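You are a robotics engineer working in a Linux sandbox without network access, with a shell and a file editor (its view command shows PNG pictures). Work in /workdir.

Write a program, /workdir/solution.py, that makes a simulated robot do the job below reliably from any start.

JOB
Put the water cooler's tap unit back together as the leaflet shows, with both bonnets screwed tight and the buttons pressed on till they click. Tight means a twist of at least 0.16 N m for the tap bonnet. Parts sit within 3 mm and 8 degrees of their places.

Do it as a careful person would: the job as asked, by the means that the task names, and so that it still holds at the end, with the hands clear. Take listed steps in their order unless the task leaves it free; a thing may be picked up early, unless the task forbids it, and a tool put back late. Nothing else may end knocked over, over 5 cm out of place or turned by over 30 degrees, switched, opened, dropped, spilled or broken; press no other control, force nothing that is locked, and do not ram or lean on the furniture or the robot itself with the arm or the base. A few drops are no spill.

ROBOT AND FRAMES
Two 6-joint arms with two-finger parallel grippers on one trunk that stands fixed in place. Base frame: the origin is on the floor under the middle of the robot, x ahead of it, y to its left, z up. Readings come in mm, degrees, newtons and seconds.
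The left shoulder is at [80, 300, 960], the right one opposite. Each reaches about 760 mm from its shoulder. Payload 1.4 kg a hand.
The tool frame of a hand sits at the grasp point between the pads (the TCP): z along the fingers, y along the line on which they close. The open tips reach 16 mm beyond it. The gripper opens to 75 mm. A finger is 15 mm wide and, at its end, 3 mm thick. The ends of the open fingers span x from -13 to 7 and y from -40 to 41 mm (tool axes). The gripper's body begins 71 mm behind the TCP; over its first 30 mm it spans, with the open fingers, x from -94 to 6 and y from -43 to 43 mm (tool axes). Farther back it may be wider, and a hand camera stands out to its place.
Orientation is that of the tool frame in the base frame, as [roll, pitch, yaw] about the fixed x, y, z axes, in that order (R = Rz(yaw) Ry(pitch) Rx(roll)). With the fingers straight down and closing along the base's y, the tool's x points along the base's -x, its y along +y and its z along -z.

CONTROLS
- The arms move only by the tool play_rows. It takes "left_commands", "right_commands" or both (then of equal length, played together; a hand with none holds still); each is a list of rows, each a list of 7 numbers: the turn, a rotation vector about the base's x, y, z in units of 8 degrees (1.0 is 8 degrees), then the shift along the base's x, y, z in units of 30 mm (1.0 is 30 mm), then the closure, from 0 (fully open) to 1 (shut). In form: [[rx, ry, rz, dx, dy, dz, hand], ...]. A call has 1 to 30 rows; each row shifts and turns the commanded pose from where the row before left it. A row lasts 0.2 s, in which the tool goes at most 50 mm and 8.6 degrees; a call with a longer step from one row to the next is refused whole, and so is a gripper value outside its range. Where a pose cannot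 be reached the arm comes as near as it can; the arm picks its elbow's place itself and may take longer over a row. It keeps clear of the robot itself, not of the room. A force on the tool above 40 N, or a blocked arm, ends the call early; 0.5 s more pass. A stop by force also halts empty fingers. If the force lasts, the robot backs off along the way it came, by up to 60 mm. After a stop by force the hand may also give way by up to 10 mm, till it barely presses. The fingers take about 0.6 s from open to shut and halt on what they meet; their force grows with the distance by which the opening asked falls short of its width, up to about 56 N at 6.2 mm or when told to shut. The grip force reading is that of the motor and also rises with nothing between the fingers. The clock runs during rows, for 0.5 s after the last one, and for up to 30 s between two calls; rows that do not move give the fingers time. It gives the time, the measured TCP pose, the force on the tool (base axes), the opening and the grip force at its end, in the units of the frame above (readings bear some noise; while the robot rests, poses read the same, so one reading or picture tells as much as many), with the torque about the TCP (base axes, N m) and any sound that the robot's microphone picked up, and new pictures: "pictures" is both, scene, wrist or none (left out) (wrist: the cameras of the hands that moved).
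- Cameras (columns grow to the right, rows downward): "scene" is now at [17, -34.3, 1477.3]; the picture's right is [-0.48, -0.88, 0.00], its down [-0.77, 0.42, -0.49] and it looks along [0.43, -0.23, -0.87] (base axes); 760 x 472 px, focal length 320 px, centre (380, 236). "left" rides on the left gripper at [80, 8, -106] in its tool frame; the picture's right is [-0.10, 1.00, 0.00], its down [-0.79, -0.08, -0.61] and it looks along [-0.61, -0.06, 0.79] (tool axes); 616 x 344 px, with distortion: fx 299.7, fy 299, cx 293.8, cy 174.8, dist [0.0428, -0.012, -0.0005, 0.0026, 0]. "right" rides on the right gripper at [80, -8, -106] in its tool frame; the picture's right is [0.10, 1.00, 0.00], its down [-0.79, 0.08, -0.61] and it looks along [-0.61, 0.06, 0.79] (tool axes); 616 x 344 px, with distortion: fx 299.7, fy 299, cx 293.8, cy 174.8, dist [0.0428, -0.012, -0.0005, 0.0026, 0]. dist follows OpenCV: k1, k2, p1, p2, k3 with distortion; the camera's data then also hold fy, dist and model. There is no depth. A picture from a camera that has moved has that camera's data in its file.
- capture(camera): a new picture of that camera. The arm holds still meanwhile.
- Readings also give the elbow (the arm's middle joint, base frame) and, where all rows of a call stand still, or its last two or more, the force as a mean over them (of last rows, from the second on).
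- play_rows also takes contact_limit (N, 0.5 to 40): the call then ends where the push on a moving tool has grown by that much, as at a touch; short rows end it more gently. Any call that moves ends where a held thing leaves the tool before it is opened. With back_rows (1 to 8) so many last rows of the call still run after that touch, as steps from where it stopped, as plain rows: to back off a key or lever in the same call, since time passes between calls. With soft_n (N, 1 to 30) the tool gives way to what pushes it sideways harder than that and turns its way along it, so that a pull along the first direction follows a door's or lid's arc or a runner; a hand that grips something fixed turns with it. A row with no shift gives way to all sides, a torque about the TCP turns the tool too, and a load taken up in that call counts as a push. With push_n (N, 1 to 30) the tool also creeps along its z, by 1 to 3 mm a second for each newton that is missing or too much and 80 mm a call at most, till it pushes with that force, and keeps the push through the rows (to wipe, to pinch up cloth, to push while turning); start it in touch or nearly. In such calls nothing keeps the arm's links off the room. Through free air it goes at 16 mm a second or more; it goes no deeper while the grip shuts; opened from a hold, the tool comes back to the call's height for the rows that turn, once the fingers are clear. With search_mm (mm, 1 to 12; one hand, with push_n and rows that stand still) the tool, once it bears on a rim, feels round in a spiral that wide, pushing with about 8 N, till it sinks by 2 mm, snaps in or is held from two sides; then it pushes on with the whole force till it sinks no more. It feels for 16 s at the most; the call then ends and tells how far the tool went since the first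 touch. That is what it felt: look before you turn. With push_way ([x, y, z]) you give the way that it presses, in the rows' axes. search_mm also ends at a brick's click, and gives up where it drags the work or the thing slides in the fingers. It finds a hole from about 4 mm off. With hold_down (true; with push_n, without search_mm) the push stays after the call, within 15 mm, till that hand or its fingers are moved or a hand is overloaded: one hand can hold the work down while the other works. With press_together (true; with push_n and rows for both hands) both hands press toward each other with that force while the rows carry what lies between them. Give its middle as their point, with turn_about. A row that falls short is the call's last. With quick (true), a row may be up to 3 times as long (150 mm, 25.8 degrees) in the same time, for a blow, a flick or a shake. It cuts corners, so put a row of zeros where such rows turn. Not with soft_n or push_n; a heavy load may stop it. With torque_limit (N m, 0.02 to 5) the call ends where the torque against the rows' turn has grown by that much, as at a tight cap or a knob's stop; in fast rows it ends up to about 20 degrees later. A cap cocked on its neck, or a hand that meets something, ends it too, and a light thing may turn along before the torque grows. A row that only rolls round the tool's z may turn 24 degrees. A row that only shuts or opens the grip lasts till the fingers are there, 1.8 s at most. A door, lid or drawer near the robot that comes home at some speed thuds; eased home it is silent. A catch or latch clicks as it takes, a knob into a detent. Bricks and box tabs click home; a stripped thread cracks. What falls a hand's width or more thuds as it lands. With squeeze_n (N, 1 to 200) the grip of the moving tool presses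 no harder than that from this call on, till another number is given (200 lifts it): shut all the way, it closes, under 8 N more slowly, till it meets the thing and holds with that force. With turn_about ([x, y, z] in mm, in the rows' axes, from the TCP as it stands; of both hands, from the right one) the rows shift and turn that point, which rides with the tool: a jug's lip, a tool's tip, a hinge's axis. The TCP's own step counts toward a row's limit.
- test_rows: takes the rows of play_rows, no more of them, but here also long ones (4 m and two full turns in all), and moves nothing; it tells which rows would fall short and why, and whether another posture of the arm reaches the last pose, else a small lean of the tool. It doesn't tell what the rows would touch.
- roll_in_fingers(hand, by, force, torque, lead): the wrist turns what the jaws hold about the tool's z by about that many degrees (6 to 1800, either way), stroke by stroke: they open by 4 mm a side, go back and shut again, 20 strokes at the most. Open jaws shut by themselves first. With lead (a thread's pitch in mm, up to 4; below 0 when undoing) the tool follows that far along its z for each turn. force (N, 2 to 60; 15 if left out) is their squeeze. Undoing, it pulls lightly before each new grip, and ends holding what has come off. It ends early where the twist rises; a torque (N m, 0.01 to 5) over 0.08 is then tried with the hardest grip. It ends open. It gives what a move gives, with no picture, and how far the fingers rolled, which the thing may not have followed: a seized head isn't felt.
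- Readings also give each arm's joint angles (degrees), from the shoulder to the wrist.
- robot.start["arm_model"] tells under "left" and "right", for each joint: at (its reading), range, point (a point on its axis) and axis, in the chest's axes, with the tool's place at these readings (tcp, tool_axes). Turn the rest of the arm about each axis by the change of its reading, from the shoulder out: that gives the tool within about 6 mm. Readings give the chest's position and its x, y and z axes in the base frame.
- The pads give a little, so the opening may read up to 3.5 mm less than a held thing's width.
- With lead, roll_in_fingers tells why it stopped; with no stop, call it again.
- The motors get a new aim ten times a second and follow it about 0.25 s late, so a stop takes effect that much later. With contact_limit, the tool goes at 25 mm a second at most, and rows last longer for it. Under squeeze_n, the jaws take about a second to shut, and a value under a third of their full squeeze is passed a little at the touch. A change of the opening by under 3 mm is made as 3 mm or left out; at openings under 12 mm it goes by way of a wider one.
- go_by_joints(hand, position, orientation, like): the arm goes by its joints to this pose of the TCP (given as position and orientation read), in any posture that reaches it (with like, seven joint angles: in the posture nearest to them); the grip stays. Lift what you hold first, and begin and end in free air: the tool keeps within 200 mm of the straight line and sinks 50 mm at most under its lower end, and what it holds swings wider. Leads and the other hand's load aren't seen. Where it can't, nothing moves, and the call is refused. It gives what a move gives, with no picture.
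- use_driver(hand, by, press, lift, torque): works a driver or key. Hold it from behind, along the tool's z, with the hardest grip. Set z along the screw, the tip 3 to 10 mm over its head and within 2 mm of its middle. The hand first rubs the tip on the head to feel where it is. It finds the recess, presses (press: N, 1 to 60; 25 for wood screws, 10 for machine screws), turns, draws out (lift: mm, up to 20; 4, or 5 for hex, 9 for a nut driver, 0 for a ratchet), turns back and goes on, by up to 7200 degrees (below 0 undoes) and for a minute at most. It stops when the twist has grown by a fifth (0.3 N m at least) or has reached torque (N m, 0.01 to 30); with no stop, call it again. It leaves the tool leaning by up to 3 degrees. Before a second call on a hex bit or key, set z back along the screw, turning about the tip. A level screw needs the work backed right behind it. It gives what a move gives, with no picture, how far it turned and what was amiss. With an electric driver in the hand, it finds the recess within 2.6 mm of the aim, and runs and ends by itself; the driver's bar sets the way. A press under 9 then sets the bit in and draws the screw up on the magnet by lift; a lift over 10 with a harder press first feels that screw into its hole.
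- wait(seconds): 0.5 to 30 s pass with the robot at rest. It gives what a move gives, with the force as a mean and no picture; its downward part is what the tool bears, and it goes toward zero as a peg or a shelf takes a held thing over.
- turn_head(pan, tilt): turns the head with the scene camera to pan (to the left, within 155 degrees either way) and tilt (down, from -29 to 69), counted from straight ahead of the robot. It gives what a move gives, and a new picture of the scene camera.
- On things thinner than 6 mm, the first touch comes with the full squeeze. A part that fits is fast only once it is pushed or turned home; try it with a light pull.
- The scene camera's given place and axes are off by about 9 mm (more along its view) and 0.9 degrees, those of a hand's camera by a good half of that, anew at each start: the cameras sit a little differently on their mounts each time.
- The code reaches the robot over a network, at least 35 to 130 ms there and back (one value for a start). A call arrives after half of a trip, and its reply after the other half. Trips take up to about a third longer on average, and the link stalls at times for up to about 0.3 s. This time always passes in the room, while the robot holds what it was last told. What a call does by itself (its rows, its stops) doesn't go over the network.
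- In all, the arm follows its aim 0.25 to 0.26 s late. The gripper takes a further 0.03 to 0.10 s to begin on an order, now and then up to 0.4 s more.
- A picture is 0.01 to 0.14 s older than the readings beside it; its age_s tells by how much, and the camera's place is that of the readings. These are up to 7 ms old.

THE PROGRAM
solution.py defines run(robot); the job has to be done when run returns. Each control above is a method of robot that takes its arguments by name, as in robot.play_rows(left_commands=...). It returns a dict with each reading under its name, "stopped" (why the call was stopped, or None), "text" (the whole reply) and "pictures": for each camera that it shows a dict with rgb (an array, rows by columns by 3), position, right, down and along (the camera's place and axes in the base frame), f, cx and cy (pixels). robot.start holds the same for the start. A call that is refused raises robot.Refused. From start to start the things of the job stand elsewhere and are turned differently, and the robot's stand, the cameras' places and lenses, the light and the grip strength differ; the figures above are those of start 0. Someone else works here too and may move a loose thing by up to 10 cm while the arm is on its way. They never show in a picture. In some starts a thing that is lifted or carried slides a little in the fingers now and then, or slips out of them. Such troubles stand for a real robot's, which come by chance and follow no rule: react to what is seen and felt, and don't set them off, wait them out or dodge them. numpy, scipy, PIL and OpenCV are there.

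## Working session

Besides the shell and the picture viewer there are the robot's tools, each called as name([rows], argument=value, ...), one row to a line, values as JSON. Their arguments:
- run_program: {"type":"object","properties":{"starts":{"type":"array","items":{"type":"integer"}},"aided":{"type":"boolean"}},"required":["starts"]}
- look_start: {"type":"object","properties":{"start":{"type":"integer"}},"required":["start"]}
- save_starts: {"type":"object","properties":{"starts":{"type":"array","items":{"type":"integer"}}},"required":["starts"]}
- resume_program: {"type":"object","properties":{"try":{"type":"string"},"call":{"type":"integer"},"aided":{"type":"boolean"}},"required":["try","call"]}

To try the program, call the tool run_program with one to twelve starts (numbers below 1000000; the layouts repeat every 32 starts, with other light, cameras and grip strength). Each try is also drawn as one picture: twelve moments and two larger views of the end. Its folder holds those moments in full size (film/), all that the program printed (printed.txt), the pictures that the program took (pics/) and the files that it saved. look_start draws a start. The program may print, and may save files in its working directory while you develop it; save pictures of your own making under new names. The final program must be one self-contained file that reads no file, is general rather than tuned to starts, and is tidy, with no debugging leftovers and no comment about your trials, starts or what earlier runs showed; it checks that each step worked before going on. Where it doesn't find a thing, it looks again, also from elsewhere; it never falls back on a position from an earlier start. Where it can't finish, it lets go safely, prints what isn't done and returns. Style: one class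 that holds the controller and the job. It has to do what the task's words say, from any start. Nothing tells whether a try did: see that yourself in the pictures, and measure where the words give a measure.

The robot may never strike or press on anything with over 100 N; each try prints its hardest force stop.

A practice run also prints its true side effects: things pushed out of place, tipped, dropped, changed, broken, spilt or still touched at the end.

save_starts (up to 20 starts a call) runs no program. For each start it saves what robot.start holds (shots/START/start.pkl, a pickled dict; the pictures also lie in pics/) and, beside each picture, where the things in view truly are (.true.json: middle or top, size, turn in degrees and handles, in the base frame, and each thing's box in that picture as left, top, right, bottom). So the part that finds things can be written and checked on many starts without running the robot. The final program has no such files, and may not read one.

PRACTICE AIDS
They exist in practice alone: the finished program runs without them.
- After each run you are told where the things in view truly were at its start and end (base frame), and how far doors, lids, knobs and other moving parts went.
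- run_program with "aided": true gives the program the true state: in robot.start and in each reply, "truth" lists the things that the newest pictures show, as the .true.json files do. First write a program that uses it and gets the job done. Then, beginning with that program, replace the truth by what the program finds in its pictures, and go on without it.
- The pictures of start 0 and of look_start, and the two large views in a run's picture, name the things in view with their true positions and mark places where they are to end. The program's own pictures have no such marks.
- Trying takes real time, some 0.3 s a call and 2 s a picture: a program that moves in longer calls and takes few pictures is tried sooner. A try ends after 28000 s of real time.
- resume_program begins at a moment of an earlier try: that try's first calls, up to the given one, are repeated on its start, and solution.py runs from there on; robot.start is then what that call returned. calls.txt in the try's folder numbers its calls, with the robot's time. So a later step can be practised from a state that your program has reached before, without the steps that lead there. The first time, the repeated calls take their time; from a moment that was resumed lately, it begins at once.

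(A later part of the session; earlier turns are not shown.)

View /tmp/a.png

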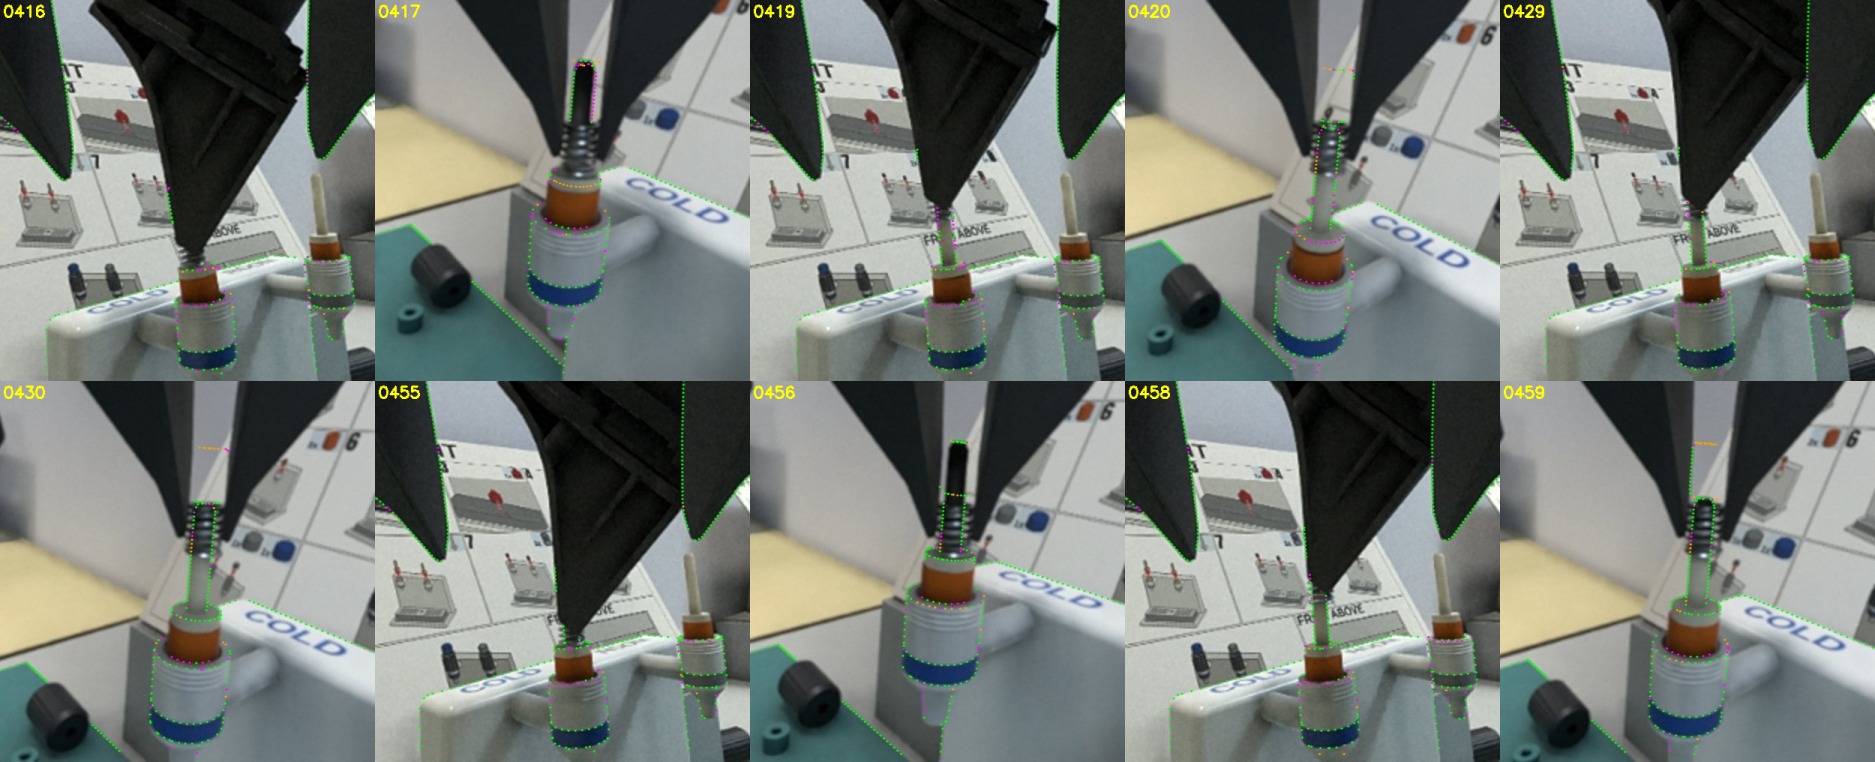

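```bash
cd /workdir; wc -l src/*.py; cat src/a_geom.py; cat src/b_models.py
```

```text
   356 src/a_geom.py
   216 src/b_models.py
    74 src/b_models_dev.py
   281 src/c_see.py
   250 src/d_move.py
   149 src/e_find.py
   223 src/e_plan.py
   612 src/f_job.py
  2161 total
"""Reassembles the tap unit of a water cooler with two soft arms and their cameras.

Lengths are in mm, angles in radians unless a name says otherwise, poses are 4 x 4 matrices.
"""
from itertools import product
from types import SimpleNamespace

import cv2
import numpy as np
from scipy.spatial import ConvexHull
from scipy.spatial.transform import Rotation

DEG = np.pi / 180
X, Y, Z = np.eye(3)
HANDS = ('left', 'right')
TABLE = 740.0


# ---------------------------------------------------------------- poses

def skew(v):
    return np.array([[0, -v[2], v[1]], [v[2], 0, -v[0]], [-v[1], v[0], 0]])


def turn(vector):
    """Pose that turns by a rotation vector."""
    angle, out = np.linalg.norm(vector), np.eye(4)
    if angle > 1e-12:
        k = skew(vector) / angle
        out[:3, :3] += np.sin(angle) * k + (1 - np.cos(angle)) * k @ k
    return out


def shift(x=0, y=0, z=0):
    out = np.eye(4)
    out[:3, 3] = x, y, z
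    return out


def pose(rotation, position):
    out = shift(*position)
    out[:3, :3] = rotation[:3, :3]
    return out


def inverse(frame):
    return pose(frame[:3, :3].T, -frame[:3, 3] @ frame[:3, :3])


def carry(frame, points):
    return np.asarray(points) @ frame[:3, :3].T + frame[:3, 3]


def rotation_vector(frame):
    return Rotation.from_matrix(frame[:3, :3]).as_rotvec()


def unit(v):
    return v / np.maximum(np.linalg.norm(v, axis=-1, keepdims=True), 1e-9)


def wrap(angle):
    return (angle + np.pi) % (2 * np.pi) - np.pi


def azimuth(v):
    return np.arctan2(v[1], v[0])


def tool_axes(heading, lean, roll=0.0):
    """Tool that points down, leant forward by lean along heading, then rolled about itself."""
    return turn(Z * heading) @ turn(Y * (np.pi - lean)) @ turn(Z * roll)


# ---------------------------------------------------------------- the arm

JOINT_AXES = np.array([Z, Y, Y, Y, X, Z])
LINKS = np.array([[0, 0, 0], [20, 0, 0], [0, 0, 264], [-60, 0, 245], [0, 0, 74], [0, 0, 0]])
WRIST_TO_TCP = np.array([44.0, 0, 166.2])
JOINT_LOW = np.array([-140, -85, 22, -86, -84, -115]) * DEG
JOINT_HIGH = np.array([140, 115, 170, 86, 84, 115]) * DEG


def forward(base, joints):
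    """Frames of the six joints, then that of the tool."""
    frames = [shift(*base)]
    for link, axis, angle in zip(LINKS, JOINT_AXES, joints):
        frames.append(frames[-1] @ pose(turn(axis * angle), link))
    return np.array(frames[1:] + [frames[-1] @ shift(*WRIST_TO_TCP)])


def joint_twists(frames, about):
    """Turn and shift of a point on the tool per radian of each joint, as columns."""
    axes = np.einsum('jab,jb->ja', frames[:6, :3, :3], JOINT_AXES)
    return np.vstack([axes.T, np.cross(axes, about - frames[:6, :3, 3]).T])


def backward(base, tool):
    """Joint angles for a tool pose, elbow up; NaN where it is out of reach."""
    wrist = carry(tool, -WRIST_TO_TCP) - base
    heading = azimuth(wrist)
    axes = turn(-Z * heading) @ tool
    pitch = np.arctan2(axes[0, 2], axes[2, 2]) % (2 * np.pi)
    out = np.hypot(*wrist[:2]) - LINKS[1, 0] - LINKS[4, 2] * np.sin(pitch)
    up = wrist[2] - LINKS[4, 2] * np.cos(pitch)
    upper, fore = np.linalg.norm(LINKS[2:4], axis=1)
    cosine = (out ** 2 + up ** 2 - upper ** 2 - fore ** 2) / (2 * upper * fore)
    if abs(cosine) > 1:
        return np.full(6, np.nan)
    bend = np.arccos(cosine)
    shoulder = np.arctan2(out, up) - np.arctan2(fore * np.sin(bend), upper + fore * cosine)
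    elbow = bend - np.arctan2(LINKS[3, 0], LINKS[3, 2])
    return np.array([heading, shoulder, elbow, pitch - shoulder - elbow,
                     -np.arcsin(np.clip(axes[1, 2], -1, 1)), np.arctan2(axes[1, 0], axes[1, 1])])


def slack(joints):
    """Angle left to the nearest joint limit; below zero for an impossible posture."""
    return np.nan_to_num(np.minimum(joints - JOINT_LOW, JOINT_HIGH - joints), nan=-1).min()


# ---------------------------------------------------------------- shapes

def ring(radius, z, sides=24):
    angle = np.arange(sides) * 2 * np.pi / sides
    return np.column_stack([np.cos(angle) * radius * 1.005, np.sin(angle) * radius * 1.005,
                            np.full(sides, z)])


def lathe(*profile, sides=24):
    """Corners of a round piece given as (radius, height) pairs."""
    return np.vstack([ring(radius, z, sides) for radius, z in profile])


def oblong(x, y, z, corner=0.0):
    """Outline of a level rectangle over the ranges x and y, with round corners."""
    points = []
    for quarter, (i, j) in enumerate(((1, 1), (0, 1), (0, 0), (1, 0))):
        for angle in (quarter + np.linspace(0, 1, 4 if corner else 1)) * np.pi / 2:
            points.append([x[i] + corner * (np.cos(angle) + 1 - 2 * i),
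                           y[j] + corner * (np.sin(angle) + 1 - 2 * j), z])
    return np.array(points, float)


def block(x, y, z, corner=0.0):
    return np.vstack([oblong(x, y, level, corner) for level in z])


def soft_block(x, y, z, radius, corner=0.0):
    """Corners of a box whose edges are all rounded, the upright ones by at least corner."""
    levels = []
    for angle in np.linspace(0, np.pi / 2, 4):
        inset, rise = radius * (1 - np.cos(angle)), radius * (1 - np.sin(angle))
        levels.append(block((x[0] + inset, x[1] - inset), (y[0] + inset, y[1] - inset),
                            (z[0] + rise, z[1] - rise), max(radius, corner) - inset + 0.01))
    return np.vstack(levels)


def closed(line):
    return np.vstack([line, line[:1]])


def convex(corners):
    hull, middle = ConvexHull(corners), (corners.min(0) + corners.max(0)) / 2
    return SimpleNamespace(corners=corners, hull=hull, planes=np.unique(hull.equations.round(4), axis=0),
                           middle=middle, radius=np.linalg.norm(corners - middle, axis=1).max())


def shape(solids, lines=(), blanks=(), walls=None):
    """Model of convex solids, which show edges, marked lines, and blanks, which show none.

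    A hollow thing gives the walls that really take up room and hide other things.
    """
    pieces, ends, faces, first = [convex(corners) for corners in [*solids, *blanks]], [], [], 0
    for piece in pieces[:len(solids)]:
        planes = piece.hull.equations
        for k, near in enumerate(piece.hull.neighbors.T):
            real = (near > np.arange(len(near))) & ((planes * planes[near])[:, :3].sum(1) < 0.9999)
            ends.append(np.delete(piece.hull.simplices, k, axis=1)[real] + first)
            faces.append(np.stack([planes[real], planes[near[real]]], axis=1))
        first += len(piece.corners)
    for line in lines:
        ends.append(np.arange(len(line) - 1)[:, None] + [first, first + 1])
        faces.append(np.tile([0, 0, 0, 1.0], (len(line) - 1, 2, 1)))
        first += len(line)
    corners, faces = np.vstack([*solids, *lines, *blanks]), np.vstack(faces)
    middle = (corners.min(0) + corners.max(0)) / 2
    return SimpleNamespace(pieces=pieces, walls=[convex(wall) for wall in walls] if walls else pieces,
                           corners=corners, ends=np.vstack(ends), faces=faces, middle=middle,
                           sharp=(faces[:, 0, :3] * faces[:, 1, :3]).sum(1) < 0.65,
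                           radius=np.linalg.norm(corners - middle, axis=1).max())


def skin(pieces, spacing):
    """Points spread over the surface of convex pieces."""
    points = []
    for piece in pieces:
        for a, b, c in piece.corners[piece.hull.simplices]:
            count = int(2 * max(np.linalg.norm([a - b, b - c, c - a], axis=1)) / spacing) + 1
            u, v = np.mgrid[:count + 1, :count + 1].reshape(2, -1, 1) / count
            points.append((a + u * (b - a) + v * (c - a))[(u + v)[:, 0] < 1.001])
    points = np.vstack(points)
    points = points[np.argsort(-np.linalg.norm(points - points.mean(0), axis=1))]
    return points[np.unique(np.floor(points / spacing).astype(int), axis=0, return_index=True)[1]]


def bounds(frame, corners):
    """Obstacle round the corners: its inverse pose, half sizes and the radius of its upright edges."""
    middle, half = (corners.min(0) + corners.max(0)) / 2, np.ptp(corners, axis=0) / 2
    is_round = np.linalg.norm((corners - middle)[:, :2], axis=1).max() < 1.05 * half[:2].min()
    return np.r_[inverse(frame @ shift(*middle))[:3].ravel(), half, half[:2].min() * is_round]


def distances(obstacles, points):
    """Signed distance from each obstacle to each point."""
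    back, corner = obstacles[:, :12].reshape(-1, 3, 4), obstacles[:, 15:]
    x, y, z = (np.abs(back[..., :3] @ points.T + back[..., 3:]) - obstacles[:, 12:15, None]).swapaxes(0, 1)
    x, y = x + corner, y + corner
    flat = np.hypot(x.clip(0), y.clip(0)) + np.maximum(x, y).clip(max=0) - corner
    return np.hypot(flat.clip(0), z.clip(0)) + np.maximum(flat, z).clip(max=0)


def hidden(pieces, eye, points, margin):
    """Which points the pieces, grown by margin, hide from the eye."""
    out, rays = np.zeros(len(points), bool), eye - points
    length = np.maximum((rays ** 2).sum(1), 1e-9)
    for piece in pieces:
        along = np.clip(((piece.middle - points) * rays).sum(1) / length, 0, 1)
        miss = np.linalg.norm(points + along[:, None] * rays - piece.middle, axis=1)
        near = np.flatnonzero((miss < piece.radius + margin) & ~out)
        if len(near):
            height = points[near] @ piece.planes[:, :3].T + piece.planes[:, 3] - margin
            rate = rays[near] @ piece.planes[:, :3].T
            crossing = -height / np.where(np.abs(rate) < 1e-9, 1e-9, rate)
            enter = np.where(rate <= -1e-9, crossing, 0).max(1).clip(0)
            leave = np.where(rate <= -1e-9, 1, crossing).min(1).clip(max=1)
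            out[near] = enter < leave
    return out


# ---------------------------------------------------------------- pictures

def camera_pose(picture):
    axes = np.array([picture['right'], picture['down'], picture['along']], float).T
    return pose(Rotation.from_matrix(axes).as_matrix(), picture['position'])


def lens_of(picture):
    return SimpleNamespace(focal=np.array([picture['f'], picture.get('fy', picture['f'])]),
                           centre=np.array([picture['cx'], picture['cy']]),
                           dist=np.array(picture.get('dist', np.zeros(5)), float),
                           size=np.array(picture['rgb'].shape[1::-1]))


def bend_rays(lens, flat):
    x, y = flat.T
    k1, k2, p1, p2, k3 = lens.dist
    r2 = np.minimum(x * x + y * y, 2.5)
    radial = 1 + r2 * (k1 + r2 * (k2 + r2 * k3))
    return np.column_stack([x * radial + 2 * p1 * x * y + p2 * (r2 + 2 * x * x),
                            y * radial + p1 * (r2 + 2 * y * y) + 2 * p2 * x * y])


def project(lens, points):
    """Pixels of points given in the camera's frame."""
    flat = np.clip(points[:, :2] / np.maximum(points[:, 2:], 1), -5, 5)
    return bend_rays(lens, flat) * lens.focal + lens.centre


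def rays_of(lens, pixels):
    seen = (np.reshape(pixels, (-1, 2)) - lens.centre) / lens.focal
    flat = seen.copy()
    for _ in range(5):
        flat += seen - bend_rays(lens, flat)
    return np.column_stack([flat, np.ones(len(flat))])


def in_picture(lens, pixels, border):
    return ((pixels > border) & (pixels < lens.size - 1 - border)).all(-1)


def sample(image, pixels):
    grid = pixels.astype(np.float32).reshape(len(pixels), -1, 2)
    values = cv2.remap(image, grid, None, cv2.INTER_LINEAR, borderMode=cv2.BORDER_REPLICATE)
    return values.reshape(pixels.shape[:-1] + image.shape[2:])


def outline(model, lens, placed, spacing):
    """Points along the edges that a model shows to a camera, with the edges' directions."""
    eye = inverse(placed)[:3, 3]
    front = model.faces[..., :3] @ eye + model.faces[..., 3] > 0
    rim = front[:, 0] != front[:, 1]
    edges = np.flatnonzero(rim | (model.sharp & front.all(1)))
    start, end = model.corners[model.ends[edges].T]
    depth = np.maximum(np.linalg.norm((start + end) / 2 - eye, axis=1), 40)
    across = np.linalg.norm(np.cross(end - start, unit((start + end) / 2 - eye)), axis=1)
    steps = np.r_[0, np.cumsum(across * lens.focal[0] / depth / spacing)]
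    marks = np.arange(0.5, steps[-1])
    which = np.searchsorted(steps, marks) - 1
    share = (marks - steps[which]) / np.diff(steps)[which]
    points = start[which] + share[:, None] * (end - start)[which]
    way = unit(end - start)[which]
    outward = model.faces[edges[which], :, :3].sum(1) * rim[edges[which], None]
    way[(np.cross(way, points - eye) * outward).sum(1) < 0] *= -1
    return SimpleNamespace(points=points, way=way, rim=rim[edges[which]], edge=edges[which], share=share)


def subset(record, keep):
    return SimpleNamespace(**{name: value[keep] for name, value in vars(record).items()})


def pixel_rates(lens, camera, points):
    """How the pixels of world points move with a twist (turn about the origin, shift)."""
    local = carry(inverse(camera), points)
    rates = np.zeros((len(points), 2, 3))
    rates[:, 0, 0] = rates[:, 1, 1] = 1
    rates[:, :, 2] = -local[:, :2] / local[:, 2:]
    rates = (rates * lens.focal[:, None] / local[:, 2, None, None]) @ camera[:3, :3].T
    return np.concatenate([np.cross(points[:, None], rates), rates], axis=2)


def edge_image(rgb):
    """Picture in which changes of hue count for more than shadows, scaled by its grain."""
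    image = cv2.GaussianBlur(rgb.astype(np.float32), (0, 0), 0.6)
    red, green, blue = cv2.split(image)
    image = cv2.merge([(red + green + blue) / 3, 0.8 * (red - green), 0.6 * (blue - (red + green) / 2)])
    grain = np.median(np.linalg.norm(image[:, 2:] - image[:, :-2], axis=2))
    return image / max(grain, 1.0)


def find_edges(image, pixels, normals, reach):
    """Offset along each normal to the likeliest edge within reach, and that edge's strength."""
    steps = np.arange(-np.ceil(reach) - 1.5, np.ceil(reach) + 1.6, 0.5)
    tangents = normals[:, ::-1] * [1, -1]
    grid = (pixels[:, None, None] + steps[:, None, None] * normals[:, None, None]
            + np.array([-1.2, 0, 1.2])[:, None] * tangents[:, None, None])
    profile = sample(image, grid).mean(2)
    slope, steps = np.linalg.norm(profile[:, 4:] - profile[:, :-4], axis=2), steps[2:-2]
    before, here, after = slope[:, :-2], slope[:, 1:-1], slope[:, 2:]
    merit = (here >= before) * (here > after) * np.sqrt(here) * np.exp(-0.7 * (steps[1:-1] / reach) ** 2)
    rows, best = np.arange(len(pixels)), merit.argmax(1)
    before, here, after = before[rows, best], here[rows, best], after[rows, best]
    offset = steps[1:-1][best] + 0.25 * (after - before) / np.maximum(2 * here - before - after, 1e-6)
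    found = merit[rows, best] > 0
    return np.where(found, offset, 0), here * found


def edge_maps(image):
    """For eight directions, how clearly an edge with that normal runs through each pixel."""
    dx, dy = (cv2.Sobel(image, cv2.CV_32F, *order) / 4 for order in ((1, 0), (0, 1)))
    a, b = (cv2.GaussianBlur(v.sum(2), (0, 0), 0.8) for v in (dx * dx - dy * dy, 2 * dx * dy))
    power = cv2.GaussianBlur((dx * dx + dy * dy).sum(2), (0, 0), 0.8)
    clear = np.hypot(a, b) + 1e-6
    strength = clear / (power + 2.0) * power ** 0.25 / (power ** 0.25 + 1)
    return [strength * np.maximum((a * np.cos(t) + b * np.sin(t)) / clear, 0).astype(np.float32) ** 2
            for t in np.arange(8, dtype=np.float32) * np.float32(np.pi / 4)]


# ---------------------------------------------------------------- models
# A thing's origin is the middle of its foot, z up. The unit's origin is under its pan's middle,
# x towards its back wall.

TAP_SPACING, TAP_TOP = 52.1, 178.0


def finger_shape(side):
    outer = np.array([[6.3, 0.6, 15.9], [7.3, 2.2, 12.4], [5.9, 7.7, -9.6], [6.5, 9.7, -17.6],
                      [6.3, 16.3, -32.6], [6.3, 21, -43.6]])
    inner = np.array([[-2.2, 0, 15.6], [-7.4, 0, 12.4], [-20.7, 0.2, -2.6], [-34.7, 1.25, -17.6],
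                      [-46.5, 2, -30.6], [-52, 2.6, -35.6]])
    cuts = np.stack([outer, inner, outer * [1, 0, 1] + inner * Y, inner + 2.5 * Y], axis=1)
    blanks = [np.vstack(cuts[:3]), np.vstack(cuts[2:]),
              np.vstack([cuts[5], block((-94, 6.5), (2, 25.5), (-71, -53))])]
    return shape([], [np.vstack([outer[::-1], inner]) * [1, side, 1]], [b * [1, side, 1] for b in blanks])


def unit_shape():
    solids = [soft_block((-48.3, 81.7), (-100, 100), (-20, 12.2), 3.3),
              soft_block((46, 80.2), (-95.3, 95.3), (0, 168.1), 6)]
    lines = [oblong((-29.8, 29.8), (-85.8, 85.8), 17.8), oblong((-33.9, 33.9), (-89.9, 89.9), 17.8)]
    blanks = []
    for side in (1, -1):
        tap = shift(y=side * TAP_SPACING)
        solids += [carry(tap, lathe((13, 151.9), (13.3, TAP_TOP))),
                   carry(tap, lathe((4.1, 131.9), (6.5, 153), sides=16))]
        lines += [carry(tap, ring(9.3, TAP_TOP)), carry(tap, ring(13.1, 159))]
        blanks.append(carry(tap @ shift(z=160) @ turn(Y * np.pi / 2), lathe((6.5, 12), (6.5, 48), sides=8)))
    return shape(solids, [closed(line) for line in lines], blanks)


def pan_shape():
    walls = [block((-28.3, 28.3), (-84.3, 84.3), (0, 2))]
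    for side in (1, -1):
        walls += [block((26.7 * side, 29 * side), (-83.3, 83.3), (0.6, 23.5)),
                  block((-27.3, 27.3), (82.7 * side, 85 * side), (0.6, 23.5))]
    return shape([soft_block((-29, 29), (-85, 85), (0, 24), 0.9, 2.8), lathe((13.1, 3), (13.1, 6.8))],
                 [closed(ring(11.7, 6.8))], walls=walls)


def grille_shape():
    slots = [oblong((-18.9, 18.9), (side * (18 + 9 * k) - 1.85, side * (18 + 9 * k) + 1.85), 9)
             for k in range(7) for side in (1, -1)]
    lines = [closed(line) for line in [ring(6, 9), oblong((-29.1, 29.1), (-85.2, 85.2), 9, 5.3), *slots]]
    return shape([], lines, [block((-29, 29), (-85, 85), (5, 9), 5.3), block((-25.3, 25.3), (-81.3, 81.3), (0, 5))])


FINGERS = [finger_shape(side) for side in (1, -1)]
PALM = shape([block((-94, 6), (-37, 37), (-91, -66)), block((-87, -1), (-43, 43), (-91, -71)),
              block((-93, -70), (-15, 15), (-109, -91)), lathe((28, -150), (28, -91), sides=12) - 44 * X])
STALK = shape([block((-17, 72), (-12, 12), (-126, -115)),
               np.array([[x, y, z] for x, z in ((80, -103), (98, -118), (85, -134), (67, -120)) for y in (-21, 21)], float)])
UNIT = unit_shape()
MAT = shape([], [closed(oblong((-223.5, 91.5), (-380, 380), 0))])
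SHAPES = {
    'pan': pan_shape(),
    'float': shape([lathe((10.9, 0), (10.9, 13.6)), lathe((5, 13), (5, 21.2), (3.5, 23.7), sides=16)]),
    'grille': grille_shape(),
    'seal': shape([lathe((7.4, 0), (8.7, 2), (9.05, 21.8))], [closed(ring(3.35, 21.8))]),
    'plunger': shape([lathe((8.55, 11), (8.55, 14.9)), lathe((3.5, 14), (3.5, 50.2), (2.3, 52.9), sides=16),
                      lathe((1.9, 0), (2.9, 2.6), (2.9, 12), sides=16)]),
    'spring': shape([lathe((5.8, -0.2), (6.35, 1), (6.35, 16), (5.5, 17.3))]),
    'bonnet': shape([lathe((17.3, 0), (17.3, 41.7), (14.7, 46), sides=32)],
                    [closed(ring(14.4, 0)), closed(ring(4.2, 46))]),
    'button': shape([lathe((12.85, 0), (12.8, 13.1), (11.25, 15), (5, 16.7))]),
}

# Balls that cover the arm up to the gripper: joint, centre in that joint's frame, radius.
ARM_BALLS = np.array([[1, 0, 0, z, 48] for z in range(0, 265, 44)]
                     + [[2, -min(z, 60), 0, z, 40] for z in range(35, 246, 35)]
                     + [[3, -50, 0, 35, 38], [3, -55, 0, 74, 42], [4, 0, 0, -5, 42], [4, 0, 0, 30, 30]], float)
MOUNT_PLATE = shape([block((-200, 172), (-405, 405), (798, 864))])
HEAD_POST = block((-60, 60), (-45, 45), (860, 1500))
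TABLE_TOP = block((-260, 400), (-1500, 1500), (-60, 0))
# Kept clear, in the mat's frame: the wall, the leaflet and its stand, the next workplaces.
SURROUNDINGS = [(np.eye(4), block((285, 400), (-1500, 1500), (0, 900))),
                (np.eye(4), block((99, 300), (-223, 223), (0, 100))),
                (shift(100, 0, 100) @ turn(Y * 35 * DEG), block((0, 120), (-213, 213), (0, 330))),
                (np.eye(4), block((-110, 60), (455, 1200), (0, 205))),
                (np.eye(4), block((-260, 300), (440, 1200), (0, 15))),
                (np.eye(4), block((-260, 58), (-1200, -447), (0, 135))),
                (np.eye(4), block((90, 300), (-1200, -490), (0, 400)))]
# Sockets, pegs and rails that belong to the mat.
SURROUNDINGS += [(shift(26, y), lathe((8, 0), (8, 12))) for y in (-235, 235)]
SURROUNDINGS += [(shift(-52, y), lathe((4, 0), (4, 6))) for y in (-166, 166)]
SURROUNDINGS += [(shift(0, y), block((-200, -117), (-4, 4), (0, 10))) for y in (-55, -156)]


def arm_balls(frames):
    joints = frames[ARM_BALLS[:, 0].astype(int)]
    return np.einsum('nab,nb->na', joints[:, :3, :3], ARM_BALLS[:, 1:4]) + joints[:, :3, 3]


# The joints read wrong by about this much, but such that the tool's place is right in one posture.
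JOINT_ERROR = np.array([0.6, 1.0, 0.7, 3.5, 2.5, 2.5]) * DEG
TRUED_POSTURE = np.array([0, 20, 85, 75, 0, 0]) * DEG
HAND_MASS_CENTRE = np.array([-44, 0, -110])
FLEX = np.array([0, 0, 0, 0.007, 0.007, 0.007]) * DEG
DRIFT = np.array([0.12, 0.12, 0.12, 0.25, 0.3, 0.25]) * DEG
STIFFNESS = np.array([80, 80, 80, 10, 10, 10]) * 1000.0
FRICTION = np.array([0.22, 0.55, 0.45, 0.36, 0.3, 0.3]) * DEG
# How far each joint moves the hand per radian, and the room that a way should leave, or else may.
ARM_SWEEP = np.array([750, 750, 500, 250, 200, 320])
ROOMS = (22, 11, 5)
# Free play to either side, which the arm's weight takes up in all but the first joint.
BACKLASH = np.array([0.135, 0.03, 0, 0, 0, 0]) * DEG


def grasp(spot, lean, width, spin=0.0, depth=11.0, merit=0.0):
    """Tool pose in a part's frame, leant by lean degrees, with the fingers reaching down to spot."""
    frame = tool_axes(spin * DEG, lean * DEG) @ shift(z=-depth)
    frame[:3, 3] += np.array(spot) - Z * carry(frame, FINGERS[0].pieces[0].corners)[:, 2].min()
    return SimpleNamespace(hold=frame, width=width, lean=lean, merit=merit)


def round_grasps(low, width, leans, best):
    return [grasp((0, 0, low), lean, width, merit=-abs(lean - best) / 10) for lean in leans]


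def crosswise_grasps(height, width, leans):
    """Grasps with the pads on a round part's axis, by which it can be taken when it lies."""
    return [SimpleNamespace(hold=shift(z=height) @ tool_axes(0, lean * DEG) @ shift(z=-11), width=width, lean=lean, merit=-4)
            for lean in leans]


def endwise_grasps(length):
    """Grasps of a lying part by its two ends."""
    return [SimpleNamespace(hold=shift(z=length / 2) @ turn(X * side * np.pi / 2) @ shift(z=-depth), width=length, lean=0,
                            merit=-depth / 2) for side in (1, -1) for depth in (8, 15)]


FALLEN_LEANS = (65, 90, 115, 140, -50, -70, -90, -115)
LEANS = (-20, 0, 15, 25, 35, 42, 48, 53)
SIDE_LEANS = (-52, -45, -35, -20, 0, 20, 35, 45, 52)
GRASPS = {
    'pan': [grasp((x, 83.8, 12), lean, 2.3) for x, leans in ((-12, SIDE_LEANS[3:6]), (-4, SIDE_LEANS[4:])) for lean in leans]
    + [grasp((-27.8, y, 12), lean, 2.3, 90) for y in (-61, -40, 0, 40) for lean in SIDE_LEANS[2 + (y > -50):]]
    + [grasp((-27.8, 63, 12), lean, 2.3, 90) for lean in SIDE_LEANS[4:8]],
    'float': round_grasps(14.5, 10, LEANS, 50),
    'grille': [grasp((0, y, 4.8), lean, 58, 90) for y in (0, 30, 55, 73) for lean in SIDE_LEANS],
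    'seal': round_grasps(14.5, 18, LEANS, 40) + crosswise_grasps(18, 18, FALLEN_LEANS),
    'plunger': round_grasps(32, 7, LEANS + (65,), 40) + crosswise_grasps(30, 7, FALLEN_LEANS[:3])
    + crosswise_grasps(42, 7, FALLEN_LEANS[3:7]),
    'spring': round_grasps(6, 12.7, LEANS, 40) + crosswise_grasps(11, 12.7, FALLEN_LEANS),
    'bonnet': [grasp((0, 0, 18), lean, 34.6, depth=7, merit=-abs(lean - 70) / 20)
               for lean in (*range(40, 141, 10), *range(-140, -39, 10))] + endwise_grasps(46),
    'button': round_grasps(3, 25.6, LEANS, 40) + round_grasps(7, 25.6, (56,), 20) + crosswise_grasps(8, 25.6, FALLEN_LEANS),
}
# Height of each part's foot in the unit, and how far it sinks from first touch to there.
SEATS = {'pan': (12.2, 6), 'float': (16.2, 3), 'grille': (31, 6), 'seal': (166, 12), 'plunger': (177, 11),
         'spring': (192, 38), 'bonnet': (169, 62), 'button': (221.3, 9)}
PAD = np.array([0, 0, 11.0])
TILTS = {'pan': (10, 14, 18, 23), 'float': (9, 13, 17), 'grille': (10, 14, 18, 23)}
BANKS = {'float': 10, 'grille': 3.5, 'seal': 10, 'plunger': 8, 'spring': 10, 'bonnet': 8, 'button': 12}
SQUEEZE = {'pan': 200, 'float': 20, 'grille': 200, 'seal': 20, 'plunger': 25, 'spring': 12, 'bonnet': 200, 'button': 200}


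def resting(kind, tilt, lift=0.0):
    """Pose of a part that lies over the origin with its axis tilted by so many degrees."""
    frame = turn(Y * tilt * DEG) @ shift(*-SHAPES[kind].middle)
    return shift(z=lift - carry(frame, SHAPES[kind].corners)[:, 2].min()) @ frame


# How the parts are laid out, then how else they can come to lie.
RESTS = {'pan': [resting('pan', 0)],
         'float': [resting('float', tilt) for tilt in (0, 90, 125)],
         'grille': [resting('grille', 0, 10), resting('grille', 0)],
         'seal': [resting('seal', tilt) for tilt in (0, 90, 180)],
         'plunger': [resting('plunger', tilt) for tilt in (0, 98)],
         'spring': [resting('spring', tilt) for tilt in (0, 90)],
         'bonnet': [resting('bonnet', tilt) for tilt in (90, 0, 180)],
         'button': [resting('button', tilt) for tilt in (0, 90, 180)]}
# Colours as logarithms against the mat's (brightness, red, blue), and how far the hues may stray.
COLOURS = {'pan': (-1.12, 0.37, -0.15, 0.13), 'grille': (0.28, 0.36, -0.18, 0.13), 'bonnet': (-0.88, 0.33, -0.14, 0.13),
           'float': (-0.66, 1.6, -0.95, 0.3), 'seal': (-0.74, 0.97, -1.33, 0.28), 'blue button': (-0.24, -0.1, 0.58, 0.2),
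           'grey button': (0.24, 0.35, -0.16, 0.11), 'plunger': (0.18, 0.38, -0.32, 0.14), 'spring': (-0.18, 0.26, -0.11, 0.14)}
PARTS = ('blue button', 'seal', 'seal', 'float', 'grille', 'pan', 'bonnet', 'bonnet', 'plunger', 'plunger',
         'grey button', 'spring', 'spring')
TABLE_EDGE = -238.0
CELL = 2.0
CHART = np.dstack(np.broadcast_arrays(*np.mgrid[-270:270:CELL, -500:500:CELL], 14.0))


def chart_cell(point):
    return tuple(((point - CHART[0, 0])[:2] / CELL).astype(int).clip(0, np.array(CHART.shape[:2]) - 1))


# The leaflet's steps: the part and its tap (1 is cold, on the left; 0 is the drip tray).
STEPS = [('pan', 0), ('float', 0), ('grille', 0), *product(('seal', 'plunger', 'spring', 'bonnet'), (1, -1)),
         ('blue button', 1), ('grey button', -1)]
GUIDES = {'float': 'pan', 'grille': 'pan', 'spring': 'plunger', 'bonnet': 'plunger', 'button': 'plunger'}
SURVEY_SPOTS = [(-150, 120), (-140, 330), (80, 300), (20, 170)]
SPARE_SPOTS = [(-60, 0), (-200, 0), (-200, 250), (-60, 400), (-60, 250), (150, 330), (40, 130)]
GAP = 5.0
STROKE_OPENING = 48.0
DRAG_OPENING = 44.0
DRAG_LEANS = (0, 20, 35, 45, 52, 55, 58, 61)


def seat(kind, side):
    """A part's final pose in the unit's frame."""
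    return shift(0, side * TAP_SPACING, SEATS[kind][0])


# Pushes that bring a part home (N); how far above its seat it may be let go; how far off it may then sit.
TUCKS = {'pan': 1.7, 'float': 0.7, 'grille': 1.4}
ENTRIES = {'pan': (3, 3, 0), 'float': (0.8, 0, -1.7), 'grille': (1.4, 2.6, 1.2)}
PRESSES = {'seal': (6, 10), 'plunger': (6,), 'bonnet': (4,), 'button': (7, 11, 14, 17)}
ENTERED = {'pan': 2.8, 'float': 1.6, 'grille': 3, 'seal': 10.6, 'plunger': 8, 'spring': 3, 'bonnet': 5.6, 'button': 4}
FEELS = [(0, 0), (-1.5, 0), (0, 1.3), (1.5, 0), (0, -1.3), (-3, 0), (-1.5, 1.8), (1.5, 1.8), (3, 0), (1.5, -1.8), (-1.5, -1.8), (0, 0)]
HOME = {'pan': 3.5, 'float': 2, 'grille': 4, 'seal': 3, 'plunger': 3, 'spring': 6, 'bonnet': 7.7}
SITS = {'pan': (2.8, 1.8, 3), 'float': (2.8, 1.6, 6), 'grille': (2.8, 1.8, 3), 'seal': (3, 3, 12), 'plunger': (3, 3, 8),
        'spring': (4, 4, 15), 'button': (3, 3, 9)}
```

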